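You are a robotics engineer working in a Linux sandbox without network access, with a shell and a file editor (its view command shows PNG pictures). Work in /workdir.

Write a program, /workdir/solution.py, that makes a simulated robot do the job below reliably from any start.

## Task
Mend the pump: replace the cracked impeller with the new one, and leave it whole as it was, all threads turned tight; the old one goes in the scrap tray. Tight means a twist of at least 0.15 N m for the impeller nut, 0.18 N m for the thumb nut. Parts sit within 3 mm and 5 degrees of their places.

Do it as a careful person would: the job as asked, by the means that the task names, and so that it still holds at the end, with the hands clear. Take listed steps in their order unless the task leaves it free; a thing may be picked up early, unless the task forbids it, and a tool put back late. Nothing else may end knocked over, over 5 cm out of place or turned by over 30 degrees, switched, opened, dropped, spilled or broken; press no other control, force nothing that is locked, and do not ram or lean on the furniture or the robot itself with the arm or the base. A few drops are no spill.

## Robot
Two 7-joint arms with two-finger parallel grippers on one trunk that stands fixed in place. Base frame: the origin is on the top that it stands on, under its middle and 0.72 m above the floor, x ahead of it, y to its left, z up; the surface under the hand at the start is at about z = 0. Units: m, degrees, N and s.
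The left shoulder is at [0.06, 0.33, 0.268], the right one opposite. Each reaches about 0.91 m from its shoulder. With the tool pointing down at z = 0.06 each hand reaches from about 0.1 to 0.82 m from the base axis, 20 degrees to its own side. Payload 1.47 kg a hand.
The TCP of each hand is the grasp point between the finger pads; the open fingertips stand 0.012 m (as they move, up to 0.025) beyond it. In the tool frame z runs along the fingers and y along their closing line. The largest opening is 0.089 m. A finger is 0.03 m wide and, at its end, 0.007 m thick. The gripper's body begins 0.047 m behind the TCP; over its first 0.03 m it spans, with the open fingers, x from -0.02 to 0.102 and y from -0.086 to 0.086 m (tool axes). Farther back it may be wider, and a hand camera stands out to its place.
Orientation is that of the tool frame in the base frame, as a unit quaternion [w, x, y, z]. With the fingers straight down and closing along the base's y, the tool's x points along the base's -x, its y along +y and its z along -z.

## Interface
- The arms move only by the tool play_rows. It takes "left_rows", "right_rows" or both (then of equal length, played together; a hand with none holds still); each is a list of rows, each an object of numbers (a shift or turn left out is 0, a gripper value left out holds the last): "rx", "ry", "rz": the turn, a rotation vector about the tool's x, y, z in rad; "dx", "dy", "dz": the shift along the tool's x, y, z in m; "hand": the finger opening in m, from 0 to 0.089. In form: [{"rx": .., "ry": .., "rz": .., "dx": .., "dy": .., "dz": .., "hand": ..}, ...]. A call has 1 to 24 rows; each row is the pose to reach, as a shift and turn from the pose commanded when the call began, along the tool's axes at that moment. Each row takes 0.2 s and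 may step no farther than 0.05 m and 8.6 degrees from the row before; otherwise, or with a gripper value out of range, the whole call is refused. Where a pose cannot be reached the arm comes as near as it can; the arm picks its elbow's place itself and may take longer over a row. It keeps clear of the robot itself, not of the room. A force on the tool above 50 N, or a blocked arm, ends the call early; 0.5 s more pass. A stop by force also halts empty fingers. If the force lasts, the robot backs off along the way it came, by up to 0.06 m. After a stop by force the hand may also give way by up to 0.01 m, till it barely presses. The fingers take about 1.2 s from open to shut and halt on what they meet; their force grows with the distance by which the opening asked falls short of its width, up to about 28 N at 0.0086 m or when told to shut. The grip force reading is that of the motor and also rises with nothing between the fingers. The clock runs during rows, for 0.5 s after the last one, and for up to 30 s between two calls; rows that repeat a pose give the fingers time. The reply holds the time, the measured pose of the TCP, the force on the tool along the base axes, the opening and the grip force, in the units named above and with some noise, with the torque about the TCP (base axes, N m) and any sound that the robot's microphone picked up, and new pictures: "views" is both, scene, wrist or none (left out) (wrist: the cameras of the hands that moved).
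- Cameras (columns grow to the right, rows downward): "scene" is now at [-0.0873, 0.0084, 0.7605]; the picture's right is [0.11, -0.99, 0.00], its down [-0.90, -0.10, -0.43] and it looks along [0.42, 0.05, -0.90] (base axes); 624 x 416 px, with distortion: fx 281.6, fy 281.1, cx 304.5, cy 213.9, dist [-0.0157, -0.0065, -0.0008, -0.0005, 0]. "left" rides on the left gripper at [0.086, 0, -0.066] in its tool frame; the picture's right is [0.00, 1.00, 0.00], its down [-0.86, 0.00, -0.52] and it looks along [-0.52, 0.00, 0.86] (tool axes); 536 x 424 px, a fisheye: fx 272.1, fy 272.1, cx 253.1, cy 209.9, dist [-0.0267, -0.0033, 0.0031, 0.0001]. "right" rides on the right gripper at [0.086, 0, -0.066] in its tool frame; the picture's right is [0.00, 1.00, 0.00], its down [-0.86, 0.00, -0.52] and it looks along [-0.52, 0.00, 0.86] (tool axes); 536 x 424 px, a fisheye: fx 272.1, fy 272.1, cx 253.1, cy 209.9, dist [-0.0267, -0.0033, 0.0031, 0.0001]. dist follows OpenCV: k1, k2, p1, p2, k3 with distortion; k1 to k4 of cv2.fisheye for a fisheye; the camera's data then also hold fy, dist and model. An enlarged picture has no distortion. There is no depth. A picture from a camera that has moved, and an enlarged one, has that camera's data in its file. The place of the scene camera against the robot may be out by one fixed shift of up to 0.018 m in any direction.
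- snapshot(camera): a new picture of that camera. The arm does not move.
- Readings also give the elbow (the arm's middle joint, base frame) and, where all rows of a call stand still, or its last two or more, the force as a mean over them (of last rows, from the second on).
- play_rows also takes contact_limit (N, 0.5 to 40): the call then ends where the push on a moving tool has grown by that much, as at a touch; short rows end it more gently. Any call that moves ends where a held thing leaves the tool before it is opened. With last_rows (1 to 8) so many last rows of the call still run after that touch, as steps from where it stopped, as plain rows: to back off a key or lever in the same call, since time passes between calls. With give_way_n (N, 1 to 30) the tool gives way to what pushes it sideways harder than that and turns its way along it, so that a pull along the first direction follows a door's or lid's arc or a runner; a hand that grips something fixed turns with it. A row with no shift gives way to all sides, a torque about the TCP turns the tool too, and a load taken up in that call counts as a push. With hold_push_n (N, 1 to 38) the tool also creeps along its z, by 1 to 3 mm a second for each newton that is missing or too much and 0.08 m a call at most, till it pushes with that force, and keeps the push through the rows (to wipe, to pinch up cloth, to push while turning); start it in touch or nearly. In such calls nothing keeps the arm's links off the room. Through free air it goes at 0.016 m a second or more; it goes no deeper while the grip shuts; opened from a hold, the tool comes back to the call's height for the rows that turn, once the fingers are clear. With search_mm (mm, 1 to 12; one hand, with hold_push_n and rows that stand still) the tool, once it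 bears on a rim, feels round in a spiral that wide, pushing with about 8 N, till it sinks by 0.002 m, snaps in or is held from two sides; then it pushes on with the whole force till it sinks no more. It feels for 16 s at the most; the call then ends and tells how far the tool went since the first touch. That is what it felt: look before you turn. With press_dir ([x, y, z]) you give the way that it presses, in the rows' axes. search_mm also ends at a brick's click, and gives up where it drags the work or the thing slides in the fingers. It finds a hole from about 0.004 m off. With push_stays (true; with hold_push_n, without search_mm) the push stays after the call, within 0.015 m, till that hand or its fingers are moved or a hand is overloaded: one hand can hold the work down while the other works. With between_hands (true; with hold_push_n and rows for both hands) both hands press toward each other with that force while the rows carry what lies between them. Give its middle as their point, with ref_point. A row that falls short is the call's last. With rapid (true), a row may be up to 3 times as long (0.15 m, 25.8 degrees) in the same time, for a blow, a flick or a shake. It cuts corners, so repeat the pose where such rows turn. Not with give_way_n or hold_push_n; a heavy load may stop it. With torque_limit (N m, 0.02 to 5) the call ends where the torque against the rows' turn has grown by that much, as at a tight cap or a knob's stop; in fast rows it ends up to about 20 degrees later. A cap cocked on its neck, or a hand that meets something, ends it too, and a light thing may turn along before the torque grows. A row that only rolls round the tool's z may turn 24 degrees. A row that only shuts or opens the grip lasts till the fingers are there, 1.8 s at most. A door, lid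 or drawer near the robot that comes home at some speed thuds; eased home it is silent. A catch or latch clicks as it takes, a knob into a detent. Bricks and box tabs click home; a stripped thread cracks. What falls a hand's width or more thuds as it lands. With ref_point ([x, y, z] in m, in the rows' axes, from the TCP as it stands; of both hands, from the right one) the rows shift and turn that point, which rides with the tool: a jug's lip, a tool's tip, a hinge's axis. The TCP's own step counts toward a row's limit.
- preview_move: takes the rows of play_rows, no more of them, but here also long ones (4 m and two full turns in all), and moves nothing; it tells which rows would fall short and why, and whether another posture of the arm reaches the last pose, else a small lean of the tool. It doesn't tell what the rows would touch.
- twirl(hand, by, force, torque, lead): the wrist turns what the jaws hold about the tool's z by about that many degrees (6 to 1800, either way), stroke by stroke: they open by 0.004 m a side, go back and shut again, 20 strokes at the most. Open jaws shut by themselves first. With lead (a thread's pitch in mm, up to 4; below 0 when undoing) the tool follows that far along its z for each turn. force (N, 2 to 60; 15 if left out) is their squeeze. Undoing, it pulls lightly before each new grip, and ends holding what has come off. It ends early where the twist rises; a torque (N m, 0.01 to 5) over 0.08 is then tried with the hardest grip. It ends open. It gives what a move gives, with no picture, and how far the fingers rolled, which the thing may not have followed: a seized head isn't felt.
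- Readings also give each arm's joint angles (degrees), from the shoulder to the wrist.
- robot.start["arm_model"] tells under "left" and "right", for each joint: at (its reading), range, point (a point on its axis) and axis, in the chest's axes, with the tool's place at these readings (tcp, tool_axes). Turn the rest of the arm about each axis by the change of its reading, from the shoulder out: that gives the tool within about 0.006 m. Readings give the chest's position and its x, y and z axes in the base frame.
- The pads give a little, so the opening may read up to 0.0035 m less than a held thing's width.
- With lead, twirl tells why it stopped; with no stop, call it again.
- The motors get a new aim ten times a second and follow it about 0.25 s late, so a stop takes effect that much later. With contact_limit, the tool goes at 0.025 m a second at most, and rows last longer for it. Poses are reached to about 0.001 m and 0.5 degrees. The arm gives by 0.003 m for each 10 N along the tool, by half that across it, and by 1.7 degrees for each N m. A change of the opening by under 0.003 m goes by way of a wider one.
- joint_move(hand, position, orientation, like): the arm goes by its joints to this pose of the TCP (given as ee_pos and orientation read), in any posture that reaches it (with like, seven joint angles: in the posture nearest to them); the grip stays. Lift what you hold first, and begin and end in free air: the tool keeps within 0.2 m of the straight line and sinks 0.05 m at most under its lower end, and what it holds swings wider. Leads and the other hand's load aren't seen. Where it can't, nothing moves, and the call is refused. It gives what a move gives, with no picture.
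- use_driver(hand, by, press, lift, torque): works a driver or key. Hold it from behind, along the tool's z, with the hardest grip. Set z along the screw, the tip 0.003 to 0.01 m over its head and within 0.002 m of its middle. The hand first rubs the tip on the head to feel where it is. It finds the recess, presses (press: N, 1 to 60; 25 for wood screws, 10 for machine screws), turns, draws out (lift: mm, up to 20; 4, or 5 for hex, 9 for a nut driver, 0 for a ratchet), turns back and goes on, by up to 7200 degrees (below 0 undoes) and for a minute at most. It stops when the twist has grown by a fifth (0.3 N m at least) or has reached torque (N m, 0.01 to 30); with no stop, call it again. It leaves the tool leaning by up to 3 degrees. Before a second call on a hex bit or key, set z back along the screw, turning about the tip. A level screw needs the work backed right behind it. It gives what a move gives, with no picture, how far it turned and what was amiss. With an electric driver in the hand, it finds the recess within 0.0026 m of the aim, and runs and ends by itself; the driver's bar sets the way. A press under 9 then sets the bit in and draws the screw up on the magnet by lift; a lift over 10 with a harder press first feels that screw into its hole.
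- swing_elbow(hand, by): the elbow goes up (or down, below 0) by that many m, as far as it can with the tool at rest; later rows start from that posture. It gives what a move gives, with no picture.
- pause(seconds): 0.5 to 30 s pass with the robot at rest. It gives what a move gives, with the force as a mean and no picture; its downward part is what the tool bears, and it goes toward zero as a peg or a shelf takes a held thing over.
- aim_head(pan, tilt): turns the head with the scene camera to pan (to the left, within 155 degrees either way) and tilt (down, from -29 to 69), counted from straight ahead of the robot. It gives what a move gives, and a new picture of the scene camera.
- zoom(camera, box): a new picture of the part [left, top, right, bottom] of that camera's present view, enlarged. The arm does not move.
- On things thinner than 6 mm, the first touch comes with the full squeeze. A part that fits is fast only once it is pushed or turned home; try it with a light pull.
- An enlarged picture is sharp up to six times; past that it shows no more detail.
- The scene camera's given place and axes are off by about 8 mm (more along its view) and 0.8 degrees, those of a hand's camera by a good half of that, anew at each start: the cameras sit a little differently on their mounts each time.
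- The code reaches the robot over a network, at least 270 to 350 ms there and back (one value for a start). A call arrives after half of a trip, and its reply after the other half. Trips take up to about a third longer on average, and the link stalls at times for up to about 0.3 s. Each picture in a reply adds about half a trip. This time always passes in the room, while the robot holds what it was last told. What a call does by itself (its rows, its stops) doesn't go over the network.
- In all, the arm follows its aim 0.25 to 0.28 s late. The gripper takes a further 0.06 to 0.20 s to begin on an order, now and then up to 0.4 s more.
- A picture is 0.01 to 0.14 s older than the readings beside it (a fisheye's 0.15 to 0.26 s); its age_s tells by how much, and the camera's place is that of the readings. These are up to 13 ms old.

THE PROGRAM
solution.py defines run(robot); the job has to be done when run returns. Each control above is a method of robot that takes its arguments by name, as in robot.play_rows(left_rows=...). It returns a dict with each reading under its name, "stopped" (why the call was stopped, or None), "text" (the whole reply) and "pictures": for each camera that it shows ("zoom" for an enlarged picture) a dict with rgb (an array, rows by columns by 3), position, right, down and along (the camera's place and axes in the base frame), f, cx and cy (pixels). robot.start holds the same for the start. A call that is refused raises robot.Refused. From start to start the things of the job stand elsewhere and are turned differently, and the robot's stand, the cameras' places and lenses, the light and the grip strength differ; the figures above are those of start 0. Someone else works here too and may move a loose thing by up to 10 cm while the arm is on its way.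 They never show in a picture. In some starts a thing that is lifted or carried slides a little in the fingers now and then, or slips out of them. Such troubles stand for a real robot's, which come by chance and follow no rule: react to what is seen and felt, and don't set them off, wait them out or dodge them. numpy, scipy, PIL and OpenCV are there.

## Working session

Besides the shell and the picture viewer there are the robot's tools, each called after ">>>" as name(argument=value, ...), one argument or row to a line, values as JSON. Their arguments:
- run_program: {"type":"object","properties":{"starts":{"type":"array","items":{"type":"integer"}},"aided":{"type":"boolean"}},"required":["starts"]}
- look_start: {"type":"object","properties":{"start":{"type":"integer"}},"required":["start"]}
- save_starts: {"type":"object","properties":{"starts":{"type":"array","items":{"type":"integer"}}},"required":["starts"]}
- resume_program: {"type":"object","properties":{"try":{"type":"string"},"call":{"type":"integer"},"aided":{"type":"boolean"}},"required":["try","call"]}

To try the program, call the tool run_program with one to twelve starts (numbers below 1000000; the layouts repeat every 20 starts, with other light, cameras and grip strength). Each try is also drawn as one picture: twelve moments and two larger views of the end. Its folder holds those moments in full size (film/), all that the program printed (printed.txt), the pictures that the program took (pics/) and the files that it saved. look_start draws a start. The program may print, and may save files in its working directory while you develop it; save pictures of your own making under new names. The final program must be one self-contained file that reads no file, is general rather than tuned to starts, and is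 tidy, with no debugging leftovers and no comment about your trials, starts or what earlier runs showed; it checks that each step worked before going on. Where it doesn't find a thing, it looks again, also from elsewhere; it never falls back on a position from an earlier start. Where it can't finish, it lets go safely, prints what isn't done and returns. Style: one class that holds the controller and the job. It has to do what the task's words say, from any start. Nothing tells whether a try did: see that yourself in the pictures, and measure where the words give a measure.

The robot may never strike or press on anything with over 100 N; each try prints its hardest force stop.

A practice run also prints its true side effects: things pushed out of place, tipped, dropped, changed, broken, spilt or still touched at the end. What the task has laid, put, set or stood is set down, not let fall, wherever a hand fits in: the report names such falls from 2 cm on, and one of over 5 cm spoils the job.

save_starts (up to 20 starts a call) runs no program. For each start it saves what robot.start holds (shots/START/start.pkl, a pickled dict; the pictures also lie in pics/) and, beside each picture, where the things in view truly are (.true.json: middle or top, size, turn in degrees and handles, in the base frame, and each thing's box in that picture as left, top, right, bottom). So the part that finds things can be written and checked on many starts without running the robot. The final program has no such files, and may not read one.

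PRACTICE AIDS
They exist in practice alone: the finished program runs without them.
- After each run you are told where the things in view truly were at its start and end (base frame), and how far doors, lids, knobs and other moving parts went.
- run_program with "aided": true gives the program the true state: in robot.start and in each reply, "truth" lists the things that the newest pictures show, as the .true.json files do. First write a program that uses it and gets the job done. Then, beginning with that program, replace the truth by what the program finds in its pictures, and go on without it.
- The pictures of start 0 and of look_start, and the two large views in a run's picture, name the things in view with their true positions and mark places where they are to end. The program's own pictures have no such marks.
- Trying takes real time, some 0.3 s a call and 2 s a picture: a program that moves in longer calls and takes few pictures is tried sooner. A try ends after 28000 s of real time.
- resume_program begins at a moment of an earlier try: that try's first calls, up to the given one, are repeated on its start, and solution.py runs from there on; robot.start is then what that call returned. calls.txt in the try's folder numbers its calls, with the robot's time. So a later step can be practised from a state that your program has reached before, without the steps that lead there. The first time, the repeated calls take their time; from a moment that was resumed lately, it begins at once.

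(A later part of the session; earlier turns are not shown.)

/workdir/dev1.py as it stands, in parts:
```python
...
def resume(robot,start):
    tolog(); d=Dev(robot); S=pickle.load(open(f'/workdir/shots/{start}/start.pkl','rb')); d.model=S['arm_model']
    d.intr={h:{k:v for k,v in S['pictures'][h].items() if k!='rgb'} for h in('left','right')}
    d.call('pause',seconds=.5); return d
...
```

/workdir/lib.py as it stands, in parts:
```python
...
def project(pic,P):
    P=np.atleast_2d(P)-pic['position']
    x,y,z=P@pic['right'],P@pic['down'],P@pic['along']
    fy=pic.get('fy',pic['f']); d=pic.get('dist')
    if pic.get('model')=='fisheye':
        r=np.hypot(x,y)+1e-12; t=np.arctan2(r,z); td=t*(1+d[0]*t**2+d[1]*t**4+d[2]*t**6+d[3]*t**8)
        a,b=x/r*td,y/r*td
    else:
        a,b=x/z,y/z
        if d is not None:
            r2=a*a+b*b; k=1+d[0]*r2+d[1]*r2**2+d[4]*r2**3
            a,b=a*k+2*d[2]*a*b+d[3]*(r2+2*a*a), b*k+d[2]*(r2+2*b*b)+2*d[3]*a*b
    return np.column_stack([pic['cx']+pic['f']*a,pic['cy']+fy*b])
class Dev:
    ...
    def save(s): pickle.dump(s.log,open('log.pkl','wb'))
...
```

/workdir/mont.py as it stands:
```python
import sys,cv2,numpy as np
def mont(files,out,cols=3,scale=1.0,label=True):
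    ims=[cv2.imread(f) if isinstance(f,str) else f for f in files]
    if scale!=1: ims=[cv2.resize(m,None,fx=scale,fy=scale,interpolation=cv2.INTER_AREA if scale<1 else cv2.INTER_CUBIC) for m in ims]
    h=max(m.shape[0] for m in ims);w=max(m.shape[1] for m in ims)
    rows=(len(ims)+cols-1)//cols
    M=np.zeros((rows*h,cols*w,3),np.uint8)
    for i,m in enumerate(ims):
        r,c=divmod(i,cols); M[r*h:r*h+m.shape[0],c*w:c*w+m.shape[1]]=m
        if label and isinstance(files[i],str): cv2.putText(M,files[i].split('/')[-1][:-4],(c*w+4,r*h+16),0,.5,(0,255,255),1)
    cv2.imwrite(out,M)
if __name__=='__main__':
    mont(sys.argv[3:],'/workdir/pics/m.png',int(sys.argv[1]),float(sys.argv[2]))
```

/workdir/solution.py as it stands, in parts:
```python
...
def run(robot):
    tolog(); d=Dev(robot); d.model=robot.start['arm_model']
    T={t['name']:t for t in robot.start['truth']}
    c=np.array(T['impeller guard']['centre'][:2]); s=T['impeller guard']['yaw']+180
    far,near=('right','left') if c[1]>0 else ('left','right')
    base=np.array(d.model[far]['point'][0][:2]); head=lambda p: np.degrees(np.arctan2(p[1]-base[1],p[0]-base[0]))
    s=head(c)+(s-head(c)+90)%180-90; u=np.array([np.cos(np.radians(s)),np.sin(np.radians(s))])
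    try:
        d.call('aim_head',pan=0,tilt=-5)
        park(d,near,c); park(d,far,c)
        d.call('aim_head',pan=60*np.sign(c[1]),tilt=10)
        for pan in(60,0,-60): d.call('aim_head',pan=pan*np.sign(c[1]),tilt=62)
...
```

View /workdir/pics/m.png

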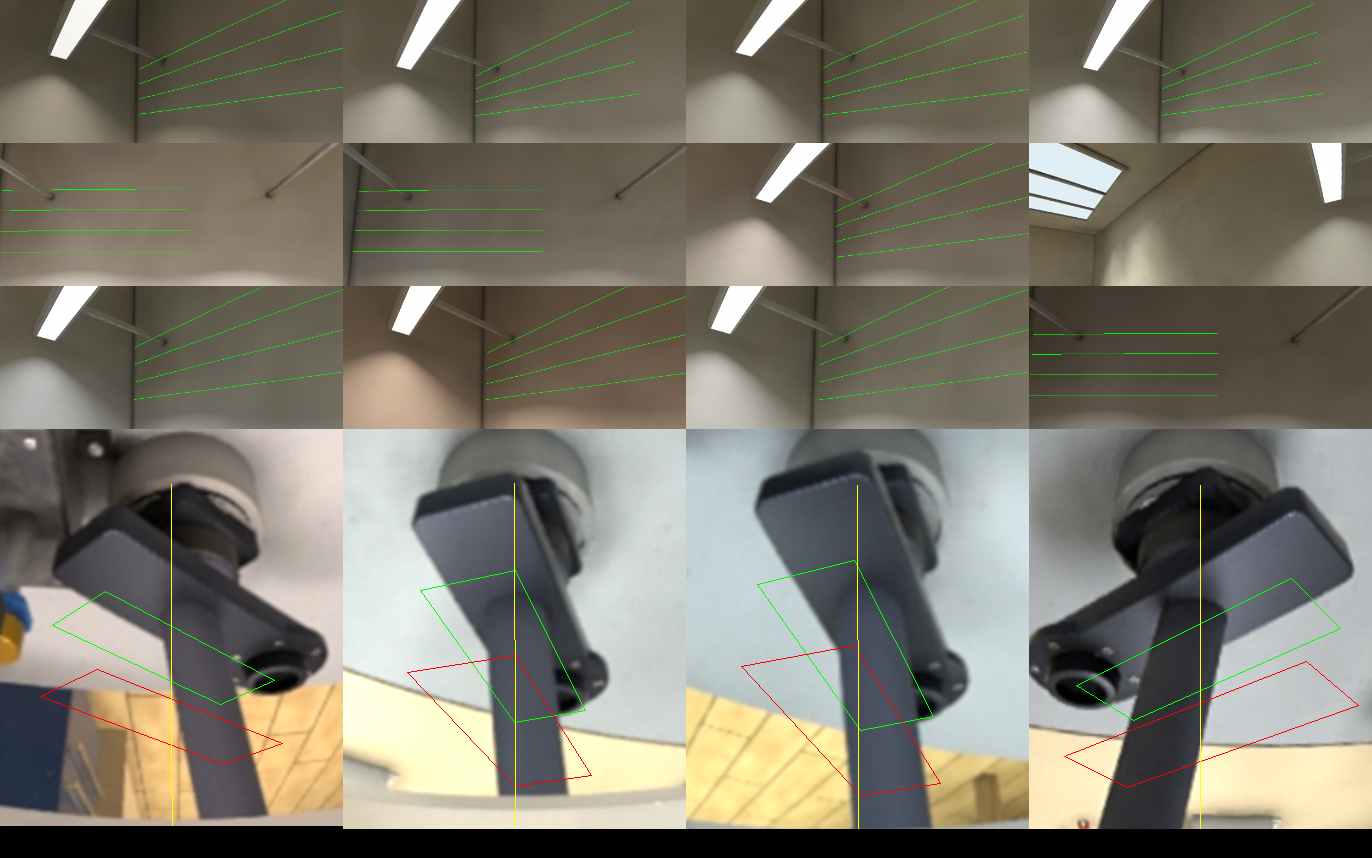

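```bash
mkdir -p /workdir/src && cd /workdir && cat > src/a_geom.py <<'E'
import cv2
import numpy as np
from scipy.optimize import least_squares
from scipy.spatial.transform import Rotation


def wrap(angle, period=360):
    """The angle brought to within half a period of zero."""
    return (angle + period / 2) % period - period / 2


def unit(heading):
    return np.array([np.cos(np.radians(heading)), np.sin(np.radians(heading))])


def heading_of(vector):
    return float(np.degrees(np.arctan2(vector[1], vector[0])))


def turned(rotation_vector):
    return Rotation.from_rotvec(rotation_vector, degrees=True).as_matrix()


def project(view, points):
    """Pixel columns and rows of points given in the base frame."""
    x, y, z = np.moveaxis((np.asarray(points) - view["position"]) @ view["axes"], -1, 0)
    z = np.maximum(z, 1e-3)
    a, b = x / z, y / z
    k = view.get("dist")
    if view.get("model") == "fisheye":
        r = np.hypot(a, b) + 1e-12
        t = np.arctan(r)
        scale = t * (1 + k[0] * t**2 + k[1] * t**4 + k[2] * t**6 + k[3] * t**8) / r
        a, b = a * scale, b * scale
    elif k is not None:
        a, b = np.clip(a, -1.6, 1.6), np.clip(b, -1.2, 1.2)
        r2 = a * a + b * b
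        scale = 1 + k[0] * r2 + k[1] * r2**2 + k[4] * r2**3
        a, b = (a * scale + 2 * k[2] * a * b + k[3] * (r2 + 2 * a * a),
                b * scale + 2 * k[3] * a * b + k[2] * (r2 + 2 * b * b))
    return np.stack([view["cx"] + view["f"] * a, view["cy"] + view["fy"] * b], -1)


def on_plane(view, pixel, z):
    """Where the ray through a pixel meets the level plane at height z."""
    lens = np.array([[view["f"], 0, view["cx"]], [0, view["fy"], view["cy"]], [0, 0, 1]])
    undistort = cv2.fisheye.undistortPoints if view.get("model") == "fisheye" else cv2.undistortPoints
    flat = undistort(np.array([[pixel]], float), lens, np.array(view.get("dist", [0] * 5), float))
    ray = view["axes"] @ [*flat[0, 0], 1]
    return view["position"] + ray * (z - view["position"][2]) / min(ray[2], -1e-3)


def sample(image, pixels):
    """Picture values at an array of pixels; zero outside the picture."""
    grid = pixels.reshape(-1, pixels.shape[-2], 2).astype(np.float32)
    return cv2.remap(image, grid, None, cv2.INTER_LINEAR).reshape(pixels.shape[:-1] + image.shape[2:])
E
cat > src/b_outline.py <<'E'
def arc(radius, z, middle=0, span=360, x=0):
    angles = np.linspace(middle - span / 2, middle + span / 2, int(span / 10) + 1)
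    return np.column_stack([(radius * unit(angles)).T + [x, 0], np.full(len(angles), z)])


def chain(corners, pieces):
    return [np.linspace(a, b, pieces + 3)[1:-1] for a, b in zip(corners[:-1], corners[1:])]


def flanks(profile, eye):
    """The two side contours of a turned shape, given as rising (radius, z), seen from the eye."""
    radius, z = np.array(profile, float).T
    slope = np.gradient(radius, z)
    cosine = (radius + slope * (eye[2] - z)) / (np.hypot(*eye[:2]) + 1e-9)
    shown = np.abs(cosine) < 1
    angles = np.degrees(np.arccos(cosine[shown]))
    return [np.column_stack([(radius[shown] * unit(heading_of(eye) + side * angles)).T, z[shown]])
            for side in (1, -1)]


def outline(shape, eye):
    """Edges of a part seen from the eye, in mm in its own frame: the round ones, and those that show its turn."""
    front = heading_of(eye)
    if shape == "thumb nut":
        side = [(13.9, z) for z in np.linspace(1, 18, 7)]
        return [arc(13.7, 19), arc(4.5, 19), arc(13.7, 0, front, 120), *flanks(side, eye)], []
    if shape == "cap nut":
        side = [(12.4, z) for z in np.linspace(1, 11, 6)]
        dome = [(11.7 * c, 12 + 9 * s) for c, s in unit(np.linspace(0, 80, 41)).T]
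        return [arc(12.2, 0, front, 150), arc(12.2, 12, front, 180), *flanks(side, eye), *flanks(dome, eye)], []
    if shape == "impeller":
        bore = chain([[*(7.0 * unit(a)), 30] for a in range(0, 361, 60)], 5)
        return [arc(11.5, 30), arc(6.4, 30)], bore
    ears = [arc(5, 67, x=63), *chain([[48, 14.5, 67], [73, 14.5, 67]], 8), *chain([[48, -14.5, 67], [73, -14.5, 67]], 8),
            *chain([[77.5, -10, 67], [77.5, 10, 67]], 6)]
    return [arc(45, 67), arc(42, 67), arc(11.5, 87)], ears + [line * [-1, 1, 1] for line in ears]


def placed(pose, points):
    """Points of a part in the base frame; a pose is x, y, z, turn and the leans about x and y."""
    return points @ (turned([pose[4], pose[5], 0]) @ turned([0, 0, pose[3]])).T + pose[:3]


def edge_pieces(lines):
    return np.concatenate([np.stack([line[:-1], line[1:]], 1) for line in lines]) / 1000


def edge_pixels(view, pieces):
    """Middles and normals of edge pieces in the picture."""
    ends = project(view, pieces)
    along = ends[..., 1, :] - ends[..., 0, :]
    along /= np.linalg.norm(along, axis=-1, keepdims=True) + 1e-9
    return ends.mean(-2), along[..., ::-1] * [1, -1]


def contrast(image, pixels, normals, width):
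    """How much the colour changes across each pixel along its normal."""
    a, b = sample(image, pixels + width * normals), sample(image, pixels - width * normals)
    inside = (np.abs(pixels / image.shape[1::-1] - 0.5) < 0.5 - (width + 2) / image.shape[0]).all(-1)
    return np.linalg.norm(a - b, axis=-1) * inside


def fit_outline(view, shape, guess, reach, sweep=0, free=(0, 1)):
    """Lay a part's outline on the edges of a close picture.

    The place is sought within reach of the guess and the turn within sweep of it. Returns the
    pose and the share of the outline that lies on an edge.
    """
    pose = np.array([*guess, 0, 0, 0][:6], float)
    mm = view["f"] / max((pose[:3] - view["position"]) @ view["axes"][:, 2], 0.05) / 1000
    tones = np.log(view["rgb"].astype(np.float32) + 25)

    def edges():
        eye = (view["position"] - pose[:3]) @ (placed(pose, np.eye(3)) - pose[:3]).T
        return outline(shape, eye * 1000)

    soft = cv2.GaussianBlur(tones, (0, 0), max(0.35 * mm, 1))

    def best(candidates):
        pixels, normals = edge_pixels(view, candidates)
        return np.argmax(np.tanh(contrast(soft, pixels, normals, max(0.6 * mm, 1.5)) / 0.4).mean(-1))

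    steps = np.arange(-reach, reach + 1e-4, 0.001)
    shifts = np.array([[x, y, 0] for x in steps for y in steps])
    round_edges, marks = edges()
    pose[:3] += shifts[best(placed(pose, edge_pieces(round_edges)) + shifts[:, None, None])]
    free = list(free)
    if marks:
        turns = np.arange(-sweep, sweep + 0.5)
        pose[3] += turns[best(np.array([placed(pose + [0, 0, 0, t, 0, 0], edge_pieces(marks)) for t in turns]))]
        free.append(3)

    sharp = cv2.GaussianBlur(tones, (0, 0), max(0.1 * mm, 0.8))
    scale = np.diag([0.001, 0.001, 0.001, 1, 1, 1])[free]
    for window in (1.5, 1.0, 0.7, 0.7):
        round_edges, marks = edges()
        pieces = edge_pieces(round_edges[:1 if shape == "impeller" else None] + marks)
        pixels, normals = edge_pixels(view, placed(pose, pieces))
        offsets = np.linspace(-1, 1, 31) * max(window * mm, 3)
        strength = contrast(sharp, pixels[:, None] + offsets[:, None] * normals[:, None], normals[:, None],
                            max(0.15 * mm, 1))
        peak = strength.argmax(1)
        weight = np.tanh(strength.max(1) / 0.3) * (peak > 0) * (peak < 30)
        found = pixels + offsets[peak, None] * normals

        def misses(change):
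            moved = project(view, placed(pose + change @ scale, pieces)).mean(1)
            return ((moved - found) * normals).sum(1) / mm

        change = least_squares(lambda c: np.r_[weight * misses(c), 0.02 * c], np.zeros(len(free)),
                               loss="soft_l1", f_scale=0.1).x
        on_edge = (np.abs(misses(change)) < max(0.35, 1.2 / mm)) & (weight > 0.25)
        pose = pose + change @ scale
    return pose, on_edge.mean()
E
cat > vt.py <<'E'
import pickle,sys,time,glob
import numpy as np, cv2
np.set_printoptions(precision=2,suppress=True,linewidth=200)
from mont import mont
for f in sorted(glob.glob('/workdir/src/[a-c]_*.py')): exec(open(f).read())
def mkview(p,corr=np.zeros(6)):
    A=np.column_stack([p['right'],p['down'],p['along']]); v=dict(p); v['fy']=p.get('fy',p['f'])
    v['position']=p['position']+A@corr[:3]/1000; v['axes']=A@turned(corr[3:]); return v
def draw(view,shape,pose,txt='',size=320,gain=1):
    im=np.clip(view['rgb'][:,:,::-1]*float(gain),0,255).astype(np.uint8).copy(); pose=np.array([*pose,0,0,0][:6],float)
    k=size/im.shape[1]; im=cv2.resize(im,None,fx=k,fy=k,interpolation=cv2.INTER_AREA)
    eye=(view['position']-pose[:3])@(placed(pose,np.eye(3))-pose[:3]).T; a,b=outline(shape,eye*1000)
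    for u in project(view,placed(pose,edge_pieces(a+b))).mean(1): cv2.circle(im,(int((u[0]+.5)*k),int((u[1]+.5)*k)),1,(0,255,0),-1)
    cv2.putText(im,txt,(3,14),0,.45,(255,255,255),1); return im
def zooms(run):
    return [(l['n'],l['st'],l['pictures']['zoom']) for l in pickle.load(open(f'/workdir/runs/{run}/log.pkl','rb')) if 'zoom' in l['pictures']]
def bundle(obs,studs):
    def f(x):
        r=[(on_plane(mkview(p,x[:6]),uv,.159)[:2]*1000-x[6:].reshape(2,2)[k])/.1 for p,uv,k in obs]
        return np.r_[np.concatenate(r),x[:3]/4,x[3:6]/.5]
    r=least_squares(f,np.r_[np.zeros(6),np.ravel(studs)*1000],loss='soft_l1',f_scale=2); return r.x,r.fun[:-6]*.1
E
python3 - <<'E'
from vt import *
ims=[]
for i in (0,4,6,9,10,13,14,15,16,17,18,19):
    Z=zooms(f'013_start{i}'); 
    g=[t for n,st,p in Z for t in st['truth'] if t['name']=='impeller guard'][0]; c=np.array(g['centre'][:2]); studs=np.array([c+s*.063*unit(g['yaw']) for s in(1,-1)])
    obs=[];Q=[];t=time.time()
    for n,st,p in Z[:-1]:
        v=mkview(p); k=np.argmin(np.linalg.norm(studs-on_plane(v,(268,268),.152)[:2],axis=1))
        pose,q=fit_outline(v,'thumb nut',[*studs[k]+[.004,-.005],.14],.018,free=(0,1,2)); obs.append((p,project(v,pose[:3]+[0,0,.019]),k)); Q.append(q)
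        if i==0: ims.append(draw(v,'thumb nut',pose,'%.2f z%.1f'%(q,pose[2]*1000),260))
    x,r=bundle(obs,studs); S=x[6:].reshape(2,2)
    print(i,x[:6],'c',S.mean(0),c*1000,'d %.2f yaw %.2f'%(np.linalg.norm(S[0]-S[1]),heading_of(S[0]-S[1])),'rms %.2f max %.2f q %.2f t %.1f'%(r.std(),abs(r).max(),min(Q),time.time()-t))
mont(ims,'pics/m.png',6)
E
```

```text
0 [ 0.54 -2.12 10.35  0.02 -0.44  0.06] c [170.4  113.65] [170. 113.] d 125.89 yaw -135.09 rms 0.12 max 0.27 q 0.47 t 0.7
4 [-1.25 -2.74  0.55  0.54 -0.3  -0.14] c [240.11 183.21] [240. 184.] d 126.16 yaw -134.92 rms 0.19 max 0.75 q 0.70 t 0.6
6 [-0.11 -1.88  6.58 -0.17  0.02  0.08] c [239.52 113.03] [240. 113.] d 126.15 yaw -135.06 rms 0.13 max 0.39 q 0.73 t 0.6
9 [2.27 3.22 2.68 0.15 0.13 0.07] c [240.38 183.28] [240. 184.] d 126.02 yaw -135.03 rms 0.12 max 0.26 q 0.71 t 0.6
10 [ 0.46 -0.55  5.98  0.2  -0.38 -0.27] c [240.38 199.55] [240. 200.] d 126.19 yaw -90.09 rms 0.11 max 0.32 q 0.73 t 0.6
13 [ 0.59  1.34  2.41 -0.12 -0.04 -0.01] c [190.19 149.38] [190. 150.] d 126.10 yaw -90.05 rms 0.12 max 0.31 q 0.75 t 0.6
14 [ 3.17  5.59 -5.38  0.05 -0.1  -0.07] c [169.05  42.36] [170.  42.] d 126.01 yaw -135.10 rms 0.13 max 0.33 q 0.75 t 0.6
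15 [ 0.63 -0.98 -7.94  0.52  0.09 -0.05] c [ 219.45 -205.73] [ 219. -205.] d 125.92 yaw 135.06 rms 0.14 max 0.33 q 0.74 t 0.7
16 [-0.95  0.97  0.7  -0.01  0.31  0.26] c [169.81 112.59] [170. 113.] d 125.87 yaw -134.99 rms 0.10 max 0.25 q 0.66 t 0.6
17 [-5.94 -3.04  3.34 -0.   -0.28 -0.05] c [134.4   78.44] [134.  78.] d 125.96 yaw -134.94 rms 0.13 max 0.38 q 0.73 t 0.7
18 [-3.8   3.37  2.15  0.29 -0.08 -0.17] c [170.41 113.16] [170. 113.] d 125.76 yaw -134.91 rms 0.18 max 0.47 q 0.74 t 0.6
19 [ 2.01  0.9  -9.96  0.12  0.    0.2 ] c [240.14 200.33] [240. 200.] d 126.02 yaw -89.95 rms 0.17 max 0.52 q 0.75 t 0.7
```

View /workdir/pics/m.png

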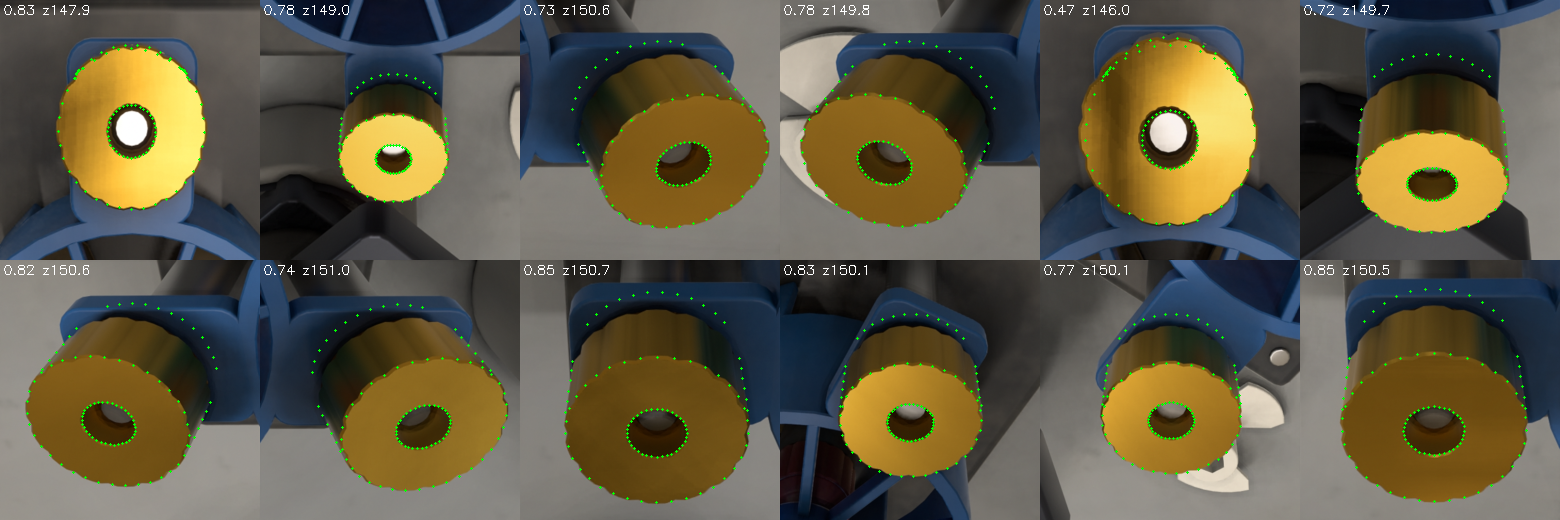

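```bash
cd /workdir && sed -i 's/side = \[(13.9, z) for z in np.linspace(1, 18, 7)\]/side = [(13.9, z) for z in np.linspace(6, 18, 6)]/; s/arc(13.7, 0, front, 120)/arc(13.7, 5, front, 120)/' src/b_outline.py && ls runs/005_start3 runs/007_start3 | tr '\n' ' '; python3 - <<'E'
from vt import *
c=np.array([0.2758,0.1485]); studs=np.array([c+s*.063*unit(45) for s in(1,-1)])
obs=[]
for n,st,p in zooms('005_start3'):
    v=mkview(p)
    for k in(0,1):
        uv=project(v,[*studs[k],.159])
        if (abs(uv-268)<220).all():
            pose,q=fit_outline(v,'thumb nut',[*studs[k],.14],.012,free=(0,1,2))
            if q>.6: obs.append((p,project(v,pose[:3]+[0,0,.019]),k))
x,r=bundle(obs,studs); print(len(obs),x,r.std()); np.save('corr3.npy',x[:6])
Z=zooms('007_start3')+zooms('009_start3')+zooms('010_start3')
for i,(n,st,p) in enumerate(Z): print(i,n,np.array(st['right_ee_pos'])*1000,end=' | ')
E
```

```text
runs/005_start3: calls.txt film film.png log.pkl pics printed.txt solution.py  runs/007_start3: calls.txt film film.png log.pkl log.txt pics printed.txt solution.py 9 [ -4.71  63.73  46.75  44.38   0.01  -0.04 320.77 193.05 227.74 104.86] 0.43139673612921653
0 5 [230.5 101.7 167. ] | 1 38 [231.4 103.4 228.8] | 2 39 [231.4 103.4 228.8] | 3 44 [ 360.4 -199.9   76.4] | 4 49 [320.7 192.5 167.6] | 5 82 [320.3 194.  230.4] | 6 83 [320.3 194.  230.4] | 7 88 [ 358.7 -280.5   76.7] | 8 93 [275.4 148.4 167.8] | 9 102 [400.  -59.3 143.4] | 10 105 [276.9 147.4 230.1] | 11 106 [276.9 147.4 230.1] | 12 5 [274.6 147.4 137.9] | 13 38 [275.9 149.2 230.7] | 14 39 [275.9 149.2 230.7] | 15 44 [ 360.5 -360.9   78.9] | 16 47 [276.2 147.6 199.4] | 17 49 [275.6 148.3 199.7] | 18 51 [336.7  87.  190.3] | 19 55 [274.8 148.1 123.9] | 20 58 [275.8 147.5 230.3] | 21 62 [ 407.3 -337.6   94.7] | 22 65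 [275.3 148.7 189.8] | 23 67 [275.4 148.3 149.7] | 24 70 [275.8 148.3 190.5] | 25 72 [335.5  88.5 189.3] | 26 74 [336.7  88.4 151.8] | 27 78 [ 244.  -116.6   90.6] | 28 80 [ 189.5 -182.3   70. ] | 29 81 [ 189.5 -182.3   70. ] | 30 9 [275.2 148.3 230. ] | 31 13 [275.2 148.1 200.1] | 32 68 [274.7 148.8 226.9] | 33 76 [275.1 148.8 269.8] | 34 77 [275.1 148.8 269.8] | 35 79 [274.9 147.5 195.5] | 
```

```bash
cd /workdir && cat > t1.py <<'E'
from vt import *
c=np.array([0.2758,0.1485]); Z=zooms('007_start3')+zooms('009_start3')+zooms('010_start3')
n=np.array([.245,-.116])-.0027*unit(-5)
tcp=lambda i,dz:np.array(Z[i][1]['right_ee_pos'])-[0,0,dz]
C=[(1,'thumb nut',[*tcp(1,.026)]),(3,'thumb nut',[.36,-.199,0]),(11,'cap nut',[*c,.11]),(13,'cap nut',[*tcp(13,.028)]),(15,'cap nut',[.361,-.361,0]),(32,'cap nut',[*c,.11]),
(14,'impeller',[*c,.08,-135]),(18,'impeller',[*c,.08,-135]),(20,'impeller',[*tcp(20,.044),-135]),(27,'impeller',[*n,0,-5]),(28,'impeller',[*n,0,-5]),(29,'impeller',[*n,0,-5]),(30,'impeller',[*tcp(30,.044),-15]),(31,'impeller',[*c,.08,-15]),
(8,'guard',[*c,.073,45]),(9,'guard',[.401,-.06,0,45]),(33,'guard',[*tcp(33,.094),45])]
ims=[]
for i,s,g in C:
    if len(sys.argv)>1 and s[0] not in sys.argv[1]: continue
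    v=mkview(Z[i][2]); pose,q=fit_outline(v,s,g,.007,20,free=(0,1,2)); print(i,s,(pose[:3]-g[:3])*1000,'%.1f q %.2f'%(pose[3],q))
    ims.append(draw(v,s,pose,'%d %.2f'%(i,q),int(sys.argv[2]) if len(sys.argv)>2 else 300,1.3))
mont(ims,'pics/m.png',int(sys.argv[3]) if len(sys.argv)>3 else 6)
E
python3 t1.py
```

```text
1 thumb nut [ 2.25 -0.5   2.71] 0.0 q 0.87
3 thumb nut [ 1.24 -2.21  3.85] 0.0 q 0.87
11 cap nut [3.18 0.22 8.17] 0.0 q 0.72
13 cap nut [2.28 0.28 4.32] 0.0 q 0.57
15 cap nut [-0.   -2.14  5.17] 0.0 q 0.56
32 cap nut [3.53 0.94 8.84] 0.0 q 0.63
14 impeller [ 3.59  3.38 11.36] -100.5 q 0.61
18 impeller [-0.31  2.81 11.57] -162.5 q 0.33
20 impeller [-1.76 -5.6  -1.69] -135.0 q 0.44
27 impeller [4.88 1.98 8.05] -5.4 q 0.33
28 impeller [ 3.22 -1.29  4.04] -6.7 q 0.35
29 impeller [ 2.6  -0.64  8.4 ] 24.0 q 0.62
30 impeller [-1.04 -4.53 -1.11] -15.3 q 0.50
31 impeller [ 4.39  1.34 10.16] -51.2 q 0.59
8 guard [-3.45 -6.45 -0.9 ] 44.3 q 0.36
9 guard [ 1.03 -1.73  2.38] 45.1 q 0.22
33 guard [-0.47 -4.7   0.84] 44.8 q 0.37
```

View /workdir/pics/m.png

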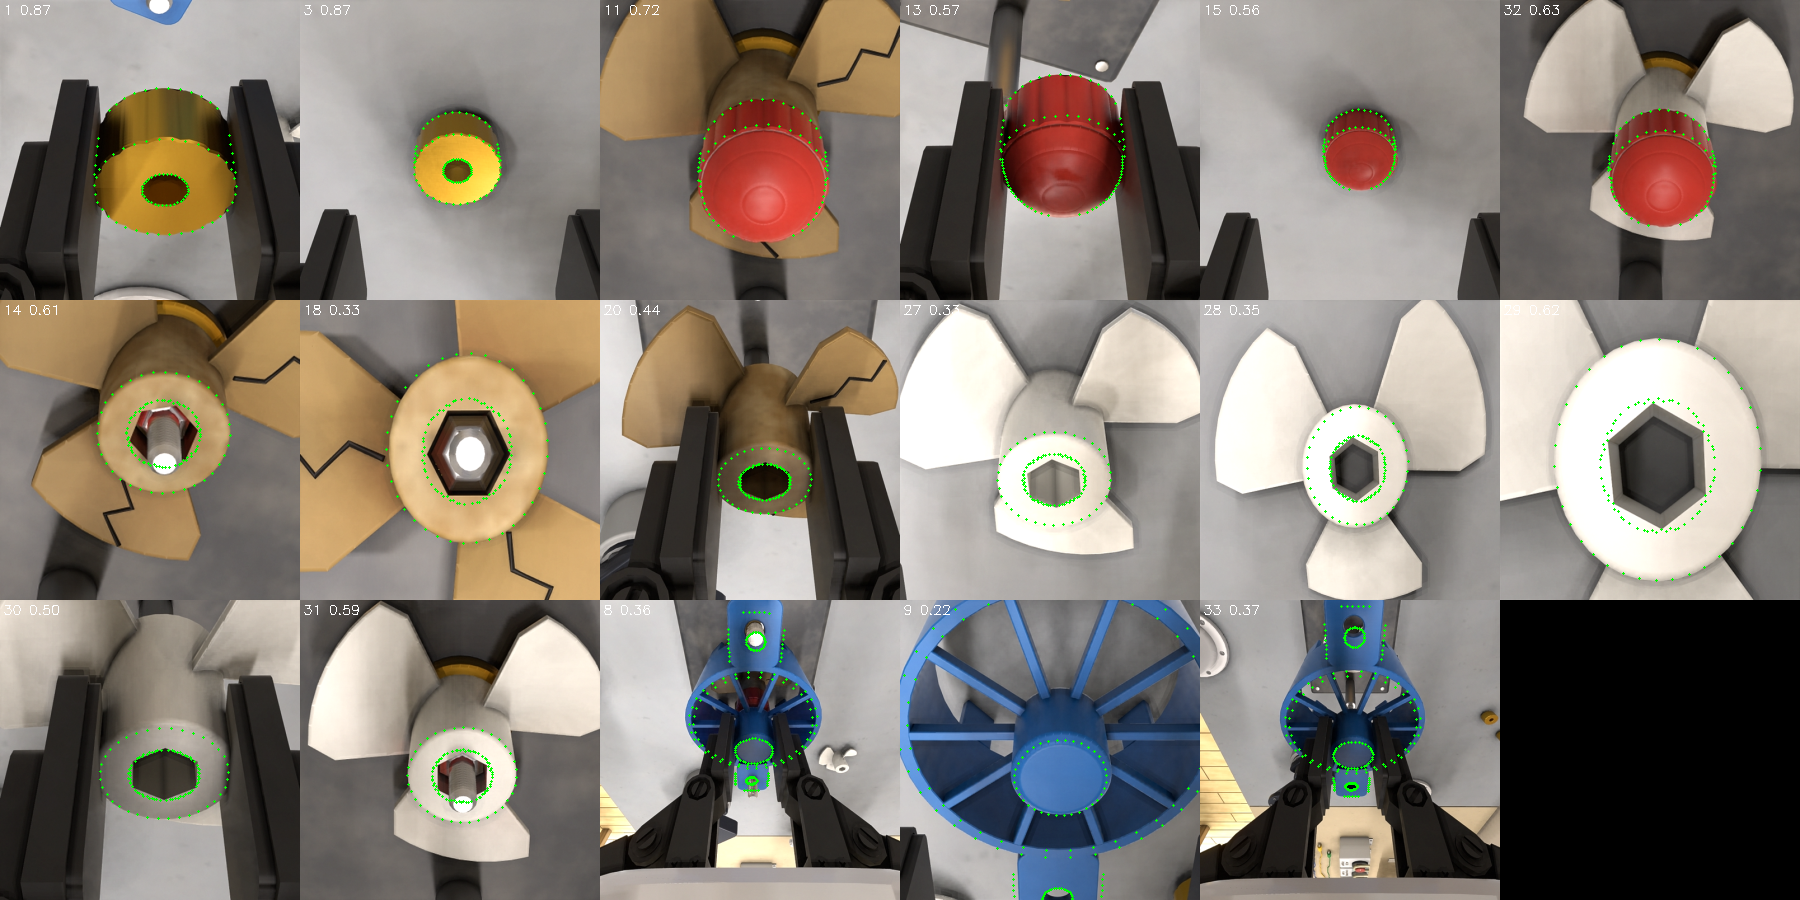

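```bash
cd /workdir && python3 - <<'E'
import re
s=open('vt.py').read()
s=s[:s.index('def bundle')]+'''def bundle(obs,studs):
    def res(x): return np.concatenate([(on_plane(mkview(p,x[:6]),uv,.159)[:2]*1000-x[6:].reshape(2,2)[k]) for p,uv,k in obs])
    def f(x): return np.r_[2*np.arcsinh(res(x)/.3),x[:3]/5,x[3:6]/.5]
    r=least_squares(f,np.r_[np.zeros(6),np.ravel(studs)*1000]); return r.x,res(r.x)
def calib(Z,c,yaw):
    studs=np.array([c+s*.063*unit(yaw) for s in(1,-1)]); obs=[]
    for n,st,p in Z:
        v=mkview(p)
        for k in(0,1):
            if (abs(project(v,[*studs[k],.159])-268)<200).all():
                pose,q=fit_outline(v,'thumb nut',[*studs[k],.14],.015,free=(0,1,2))
                if q>.6: obs.append((p,project(v,pose[:3]+[0,0,.019]),k))
    return obs,*bundle(obs,studs)
'''
open('vt.py','w').write(s)
E
python3 - <<'E'
from vt import *
obs,x,r=calib(zooms('005_start3')+[zooms('007_start3')[i] for i in(0,4)],np.array([0.2758,0.1485]),45); print(len(obs),x,r.std()); np.save('corr3.npy',x[:6])
CAL={}
for i in (0,4,6,9,10,13,14,15,16,17,18,19):
    Z=zooms(f'013_start{i}'); g=[t for n,st,p in Z for t in st['truth'] if t['name']=='impeller guard'][0]
    obs,x,r=calib(Z[:-1],np.array(g['centre'][:2]),g['yaw']); CAL[i]=x
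    sub=[o for j,o in enumerate(obs) if j in(0,1,2,3,6,7,9,10)]; y,_=bundle(sub,x[6:].reshape(2,2)/1000)
    print(i,len(obs),'rms %.2f'%r.std(),x[6:].reshape(2,2).mean(0),'subset diff',y-x)
pickle.dump(CAL,open('cal13.pkl','wb'))
# guard: radius/height search over calibrated wide pictures
def score(views,fn):
    s=[]
    for v,pose,img in views:
        px,nr=edge_pixels(v,placed(pose,edge_pieces(fn))); s.append(np.tanh(contrast(img,px,nr,1)/.3).sum())
    return sum(s)
V=[]
for i,x in CAL.items():
    S=x[6:].reshape(2,2)/1000; pose=np.array([*S.mean(0),.073,heading_of(S[0]-S[1]),0,0])
    for l in pickle.load(open(f'runs/013_start{i}/log.pkl','rb')):
        for k,p in l['pictures'].items():
            if k!='scene' and p['position'][2]<.4: v=mkview(p,x[:6]); V.append((v,pose,cv2.GaussianBlur(np.log(p['rgb'].astype(np.float32)+25),(0,0),.8 if k!='zoom' else 1.5)))
def top(name,fn,A,B):
    M=np.array([[score(V,fn(a,b)) for b in B] for a in A]); from scipy.ndimage import maximum_filter
    pk=np.argwhere(M==maximum_filter(M,3)); pk=sorted(pk,key=lambda k:-M[tuple(k)])[:4]; print(name,[(float(A[a]),float(B[b]),int(M[a,b])) for a,b in pk])
top('ring r,z',lambda r,z:[arc(r,z)],np.arange(39,48,.5),np.arange(64,76,.5))
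top('knob',lambda r,z:[arc(r,z)],np.arange(9,13,.5),np.arange(84,90,.5))
top('ear side',lambda y,z:[np.linspace([sx*48,sy*y,z],[sx*72,sy*y,z],12) for sx in(1,-1) for sy in(1,-1)],np.arange(10,16,.5),np.arange(61,70,.5))
top('ear end',lambda x,z:[np.linspace([sx*x,-8,z],[sx*x,8,z],12) for sx in(1,-1)],np.arange(74,80,.5),np.arange(61,70,.5))
E
```

```text
11 [ -3.     0.2    6.93   1.22   0.46  -0.23 319.5  190.5  230.64 101.27] 2.2072391804109976
0 12 rms 0.11 [170.4  113.68] subset diff [-0.12  0.04  0.05  0.02  0.03 -0.05  0.08  0.04 -0.01  0.1 ]
4 12 rms 0.19 [240.12 183.23] subset diff [ 0.03 -0.17 -0.45 -0.07 -0.    0.06 -0.14 -0.1   0.19 -0.  ]
6 12 rms 0.12 [239.52 113.04] subset diff [-0.11 -0.33 -0.52 -0.11  0.04 -0.03 -0.05 -0.15  0.11  0.09]
9 12 rms 0.12 [240.38 183.31] subset diff [-0.21 -0.16 -0.22 -0.05  0.06 -0.07 -0.03 -0.07 -0.02  0.13]
10 12 rms 0.10 [240.38 199.55] subset diff [-0.01 -0.06 -0.16 -0.02  0.01  0.03 -0.   -0.01  0.12  0.05]
13 12 rms 0.10 [190.19 149.4 ] subset diff [ 0.13 -0.12 -0.26 -0.05 -0.04  0.06 -0.06 -0.16  0.14  0.01]
14 10 rms 0.12 [169.05  42.36] subset diff [ 0.28  0.05  0.11  0.03 -0.09  0.05 -0.06  0.2   0.05 -0.08]
15 12 rms 0.13 [ 219.45 -205.74] subset diff [-0.13  0.05  0.06  0.02  0.04 -0.04  0.03 -0.14  0.09 -0.03]
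16 12 rms 0.10 [169.8 112.6] subset diff [-0.06 -0.14 -0.28 -0.05  0.03 -0.05  0.03 -0.07  0.09  0.1 ]
17 12 rms 0.12 [134.39  78.45] subset diff [-0.19  0.01 -0.03 -0.01  0.06 -0.02  0.04  0.01  0.04 -0.02]
18 12 rms 0.18 [170.41 113.18] subset diff [-0.26  0.01  0.15 -0.02  0.07 -0.02  0.06  0.01 -0.11 -0.04]
19 12 rms 0.16 [240.13 200.34] subset diff [-0.09 -0.18 -0.29 -0.06  0.03 -0.07  0.06 -0.1  -0.09  0.11]
ring r,z [(41.0, 67.0, 1458), (45.0, 67.0, 1233), (42.0, 70.0, 1028), (46.5, 74.0, 706)]
knob [(12.5, 85.0, 960), (10.5, 86.5, 900)]
ear side [(13.0, 62.0, 2101), (13.0, 68.5, 2082), (13.5, 63.0, 2060), (13.0, 66.5, 1986)]
ear end [(77.5, 61.5, 916), (75.5, 62.0, 848), (75.5, 63.0, 840), (75.5, 64.5, 814)]
```

```bash
cd /workdir && python3 - <<'E'
from vt import *
CAL=pickle.load(open('cal13.pkl','rb')); c3=np.load('corr3.npy')
Z=zooms('007_start3')+zooms('009_start3')+zooms('010_start3')
def orth(v,pose,z,half=42,res=.2):
    g=np.arange(-half,half,res); X,Y=np.meshgrid(g,-g); P=placed(np.array(pose,float),np.stack([X,Y,X*0+z],-1)/1000)
    im=sample(v['rgb'],project(v,P))[:,:,::-1].copy()
    for t in range(-40,41,10):
        k=int((t+half)/res); im[k,::3]=(0,0,255); im[::3,k]=(0,0,255)
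    return im
n=np.array([.245,-.116])-.0027*unit(-5); ims=[]
for z in(3,17):
    ims+=[orth(mkview(Z[i][2],c3),[*n,0,-5,0,0],z) for i in(27,28)]
c=np.array([0.2758,0.1485]); tcp=lambda i,dz:np.array(Z[i][1]['right_ee_pos'])-[0,0,dz]
for i,g in((11,[*c,.11]),(12,[*c,.11]),(13,tcp(13,.028)),(32,[*c,.11])): ims.append(draw(mkview(Z[i][2],c3),'cap nut',g,'',420,1.3))
mont(ims,'pics/m.png',4)
E
```

```text
(no output)
```

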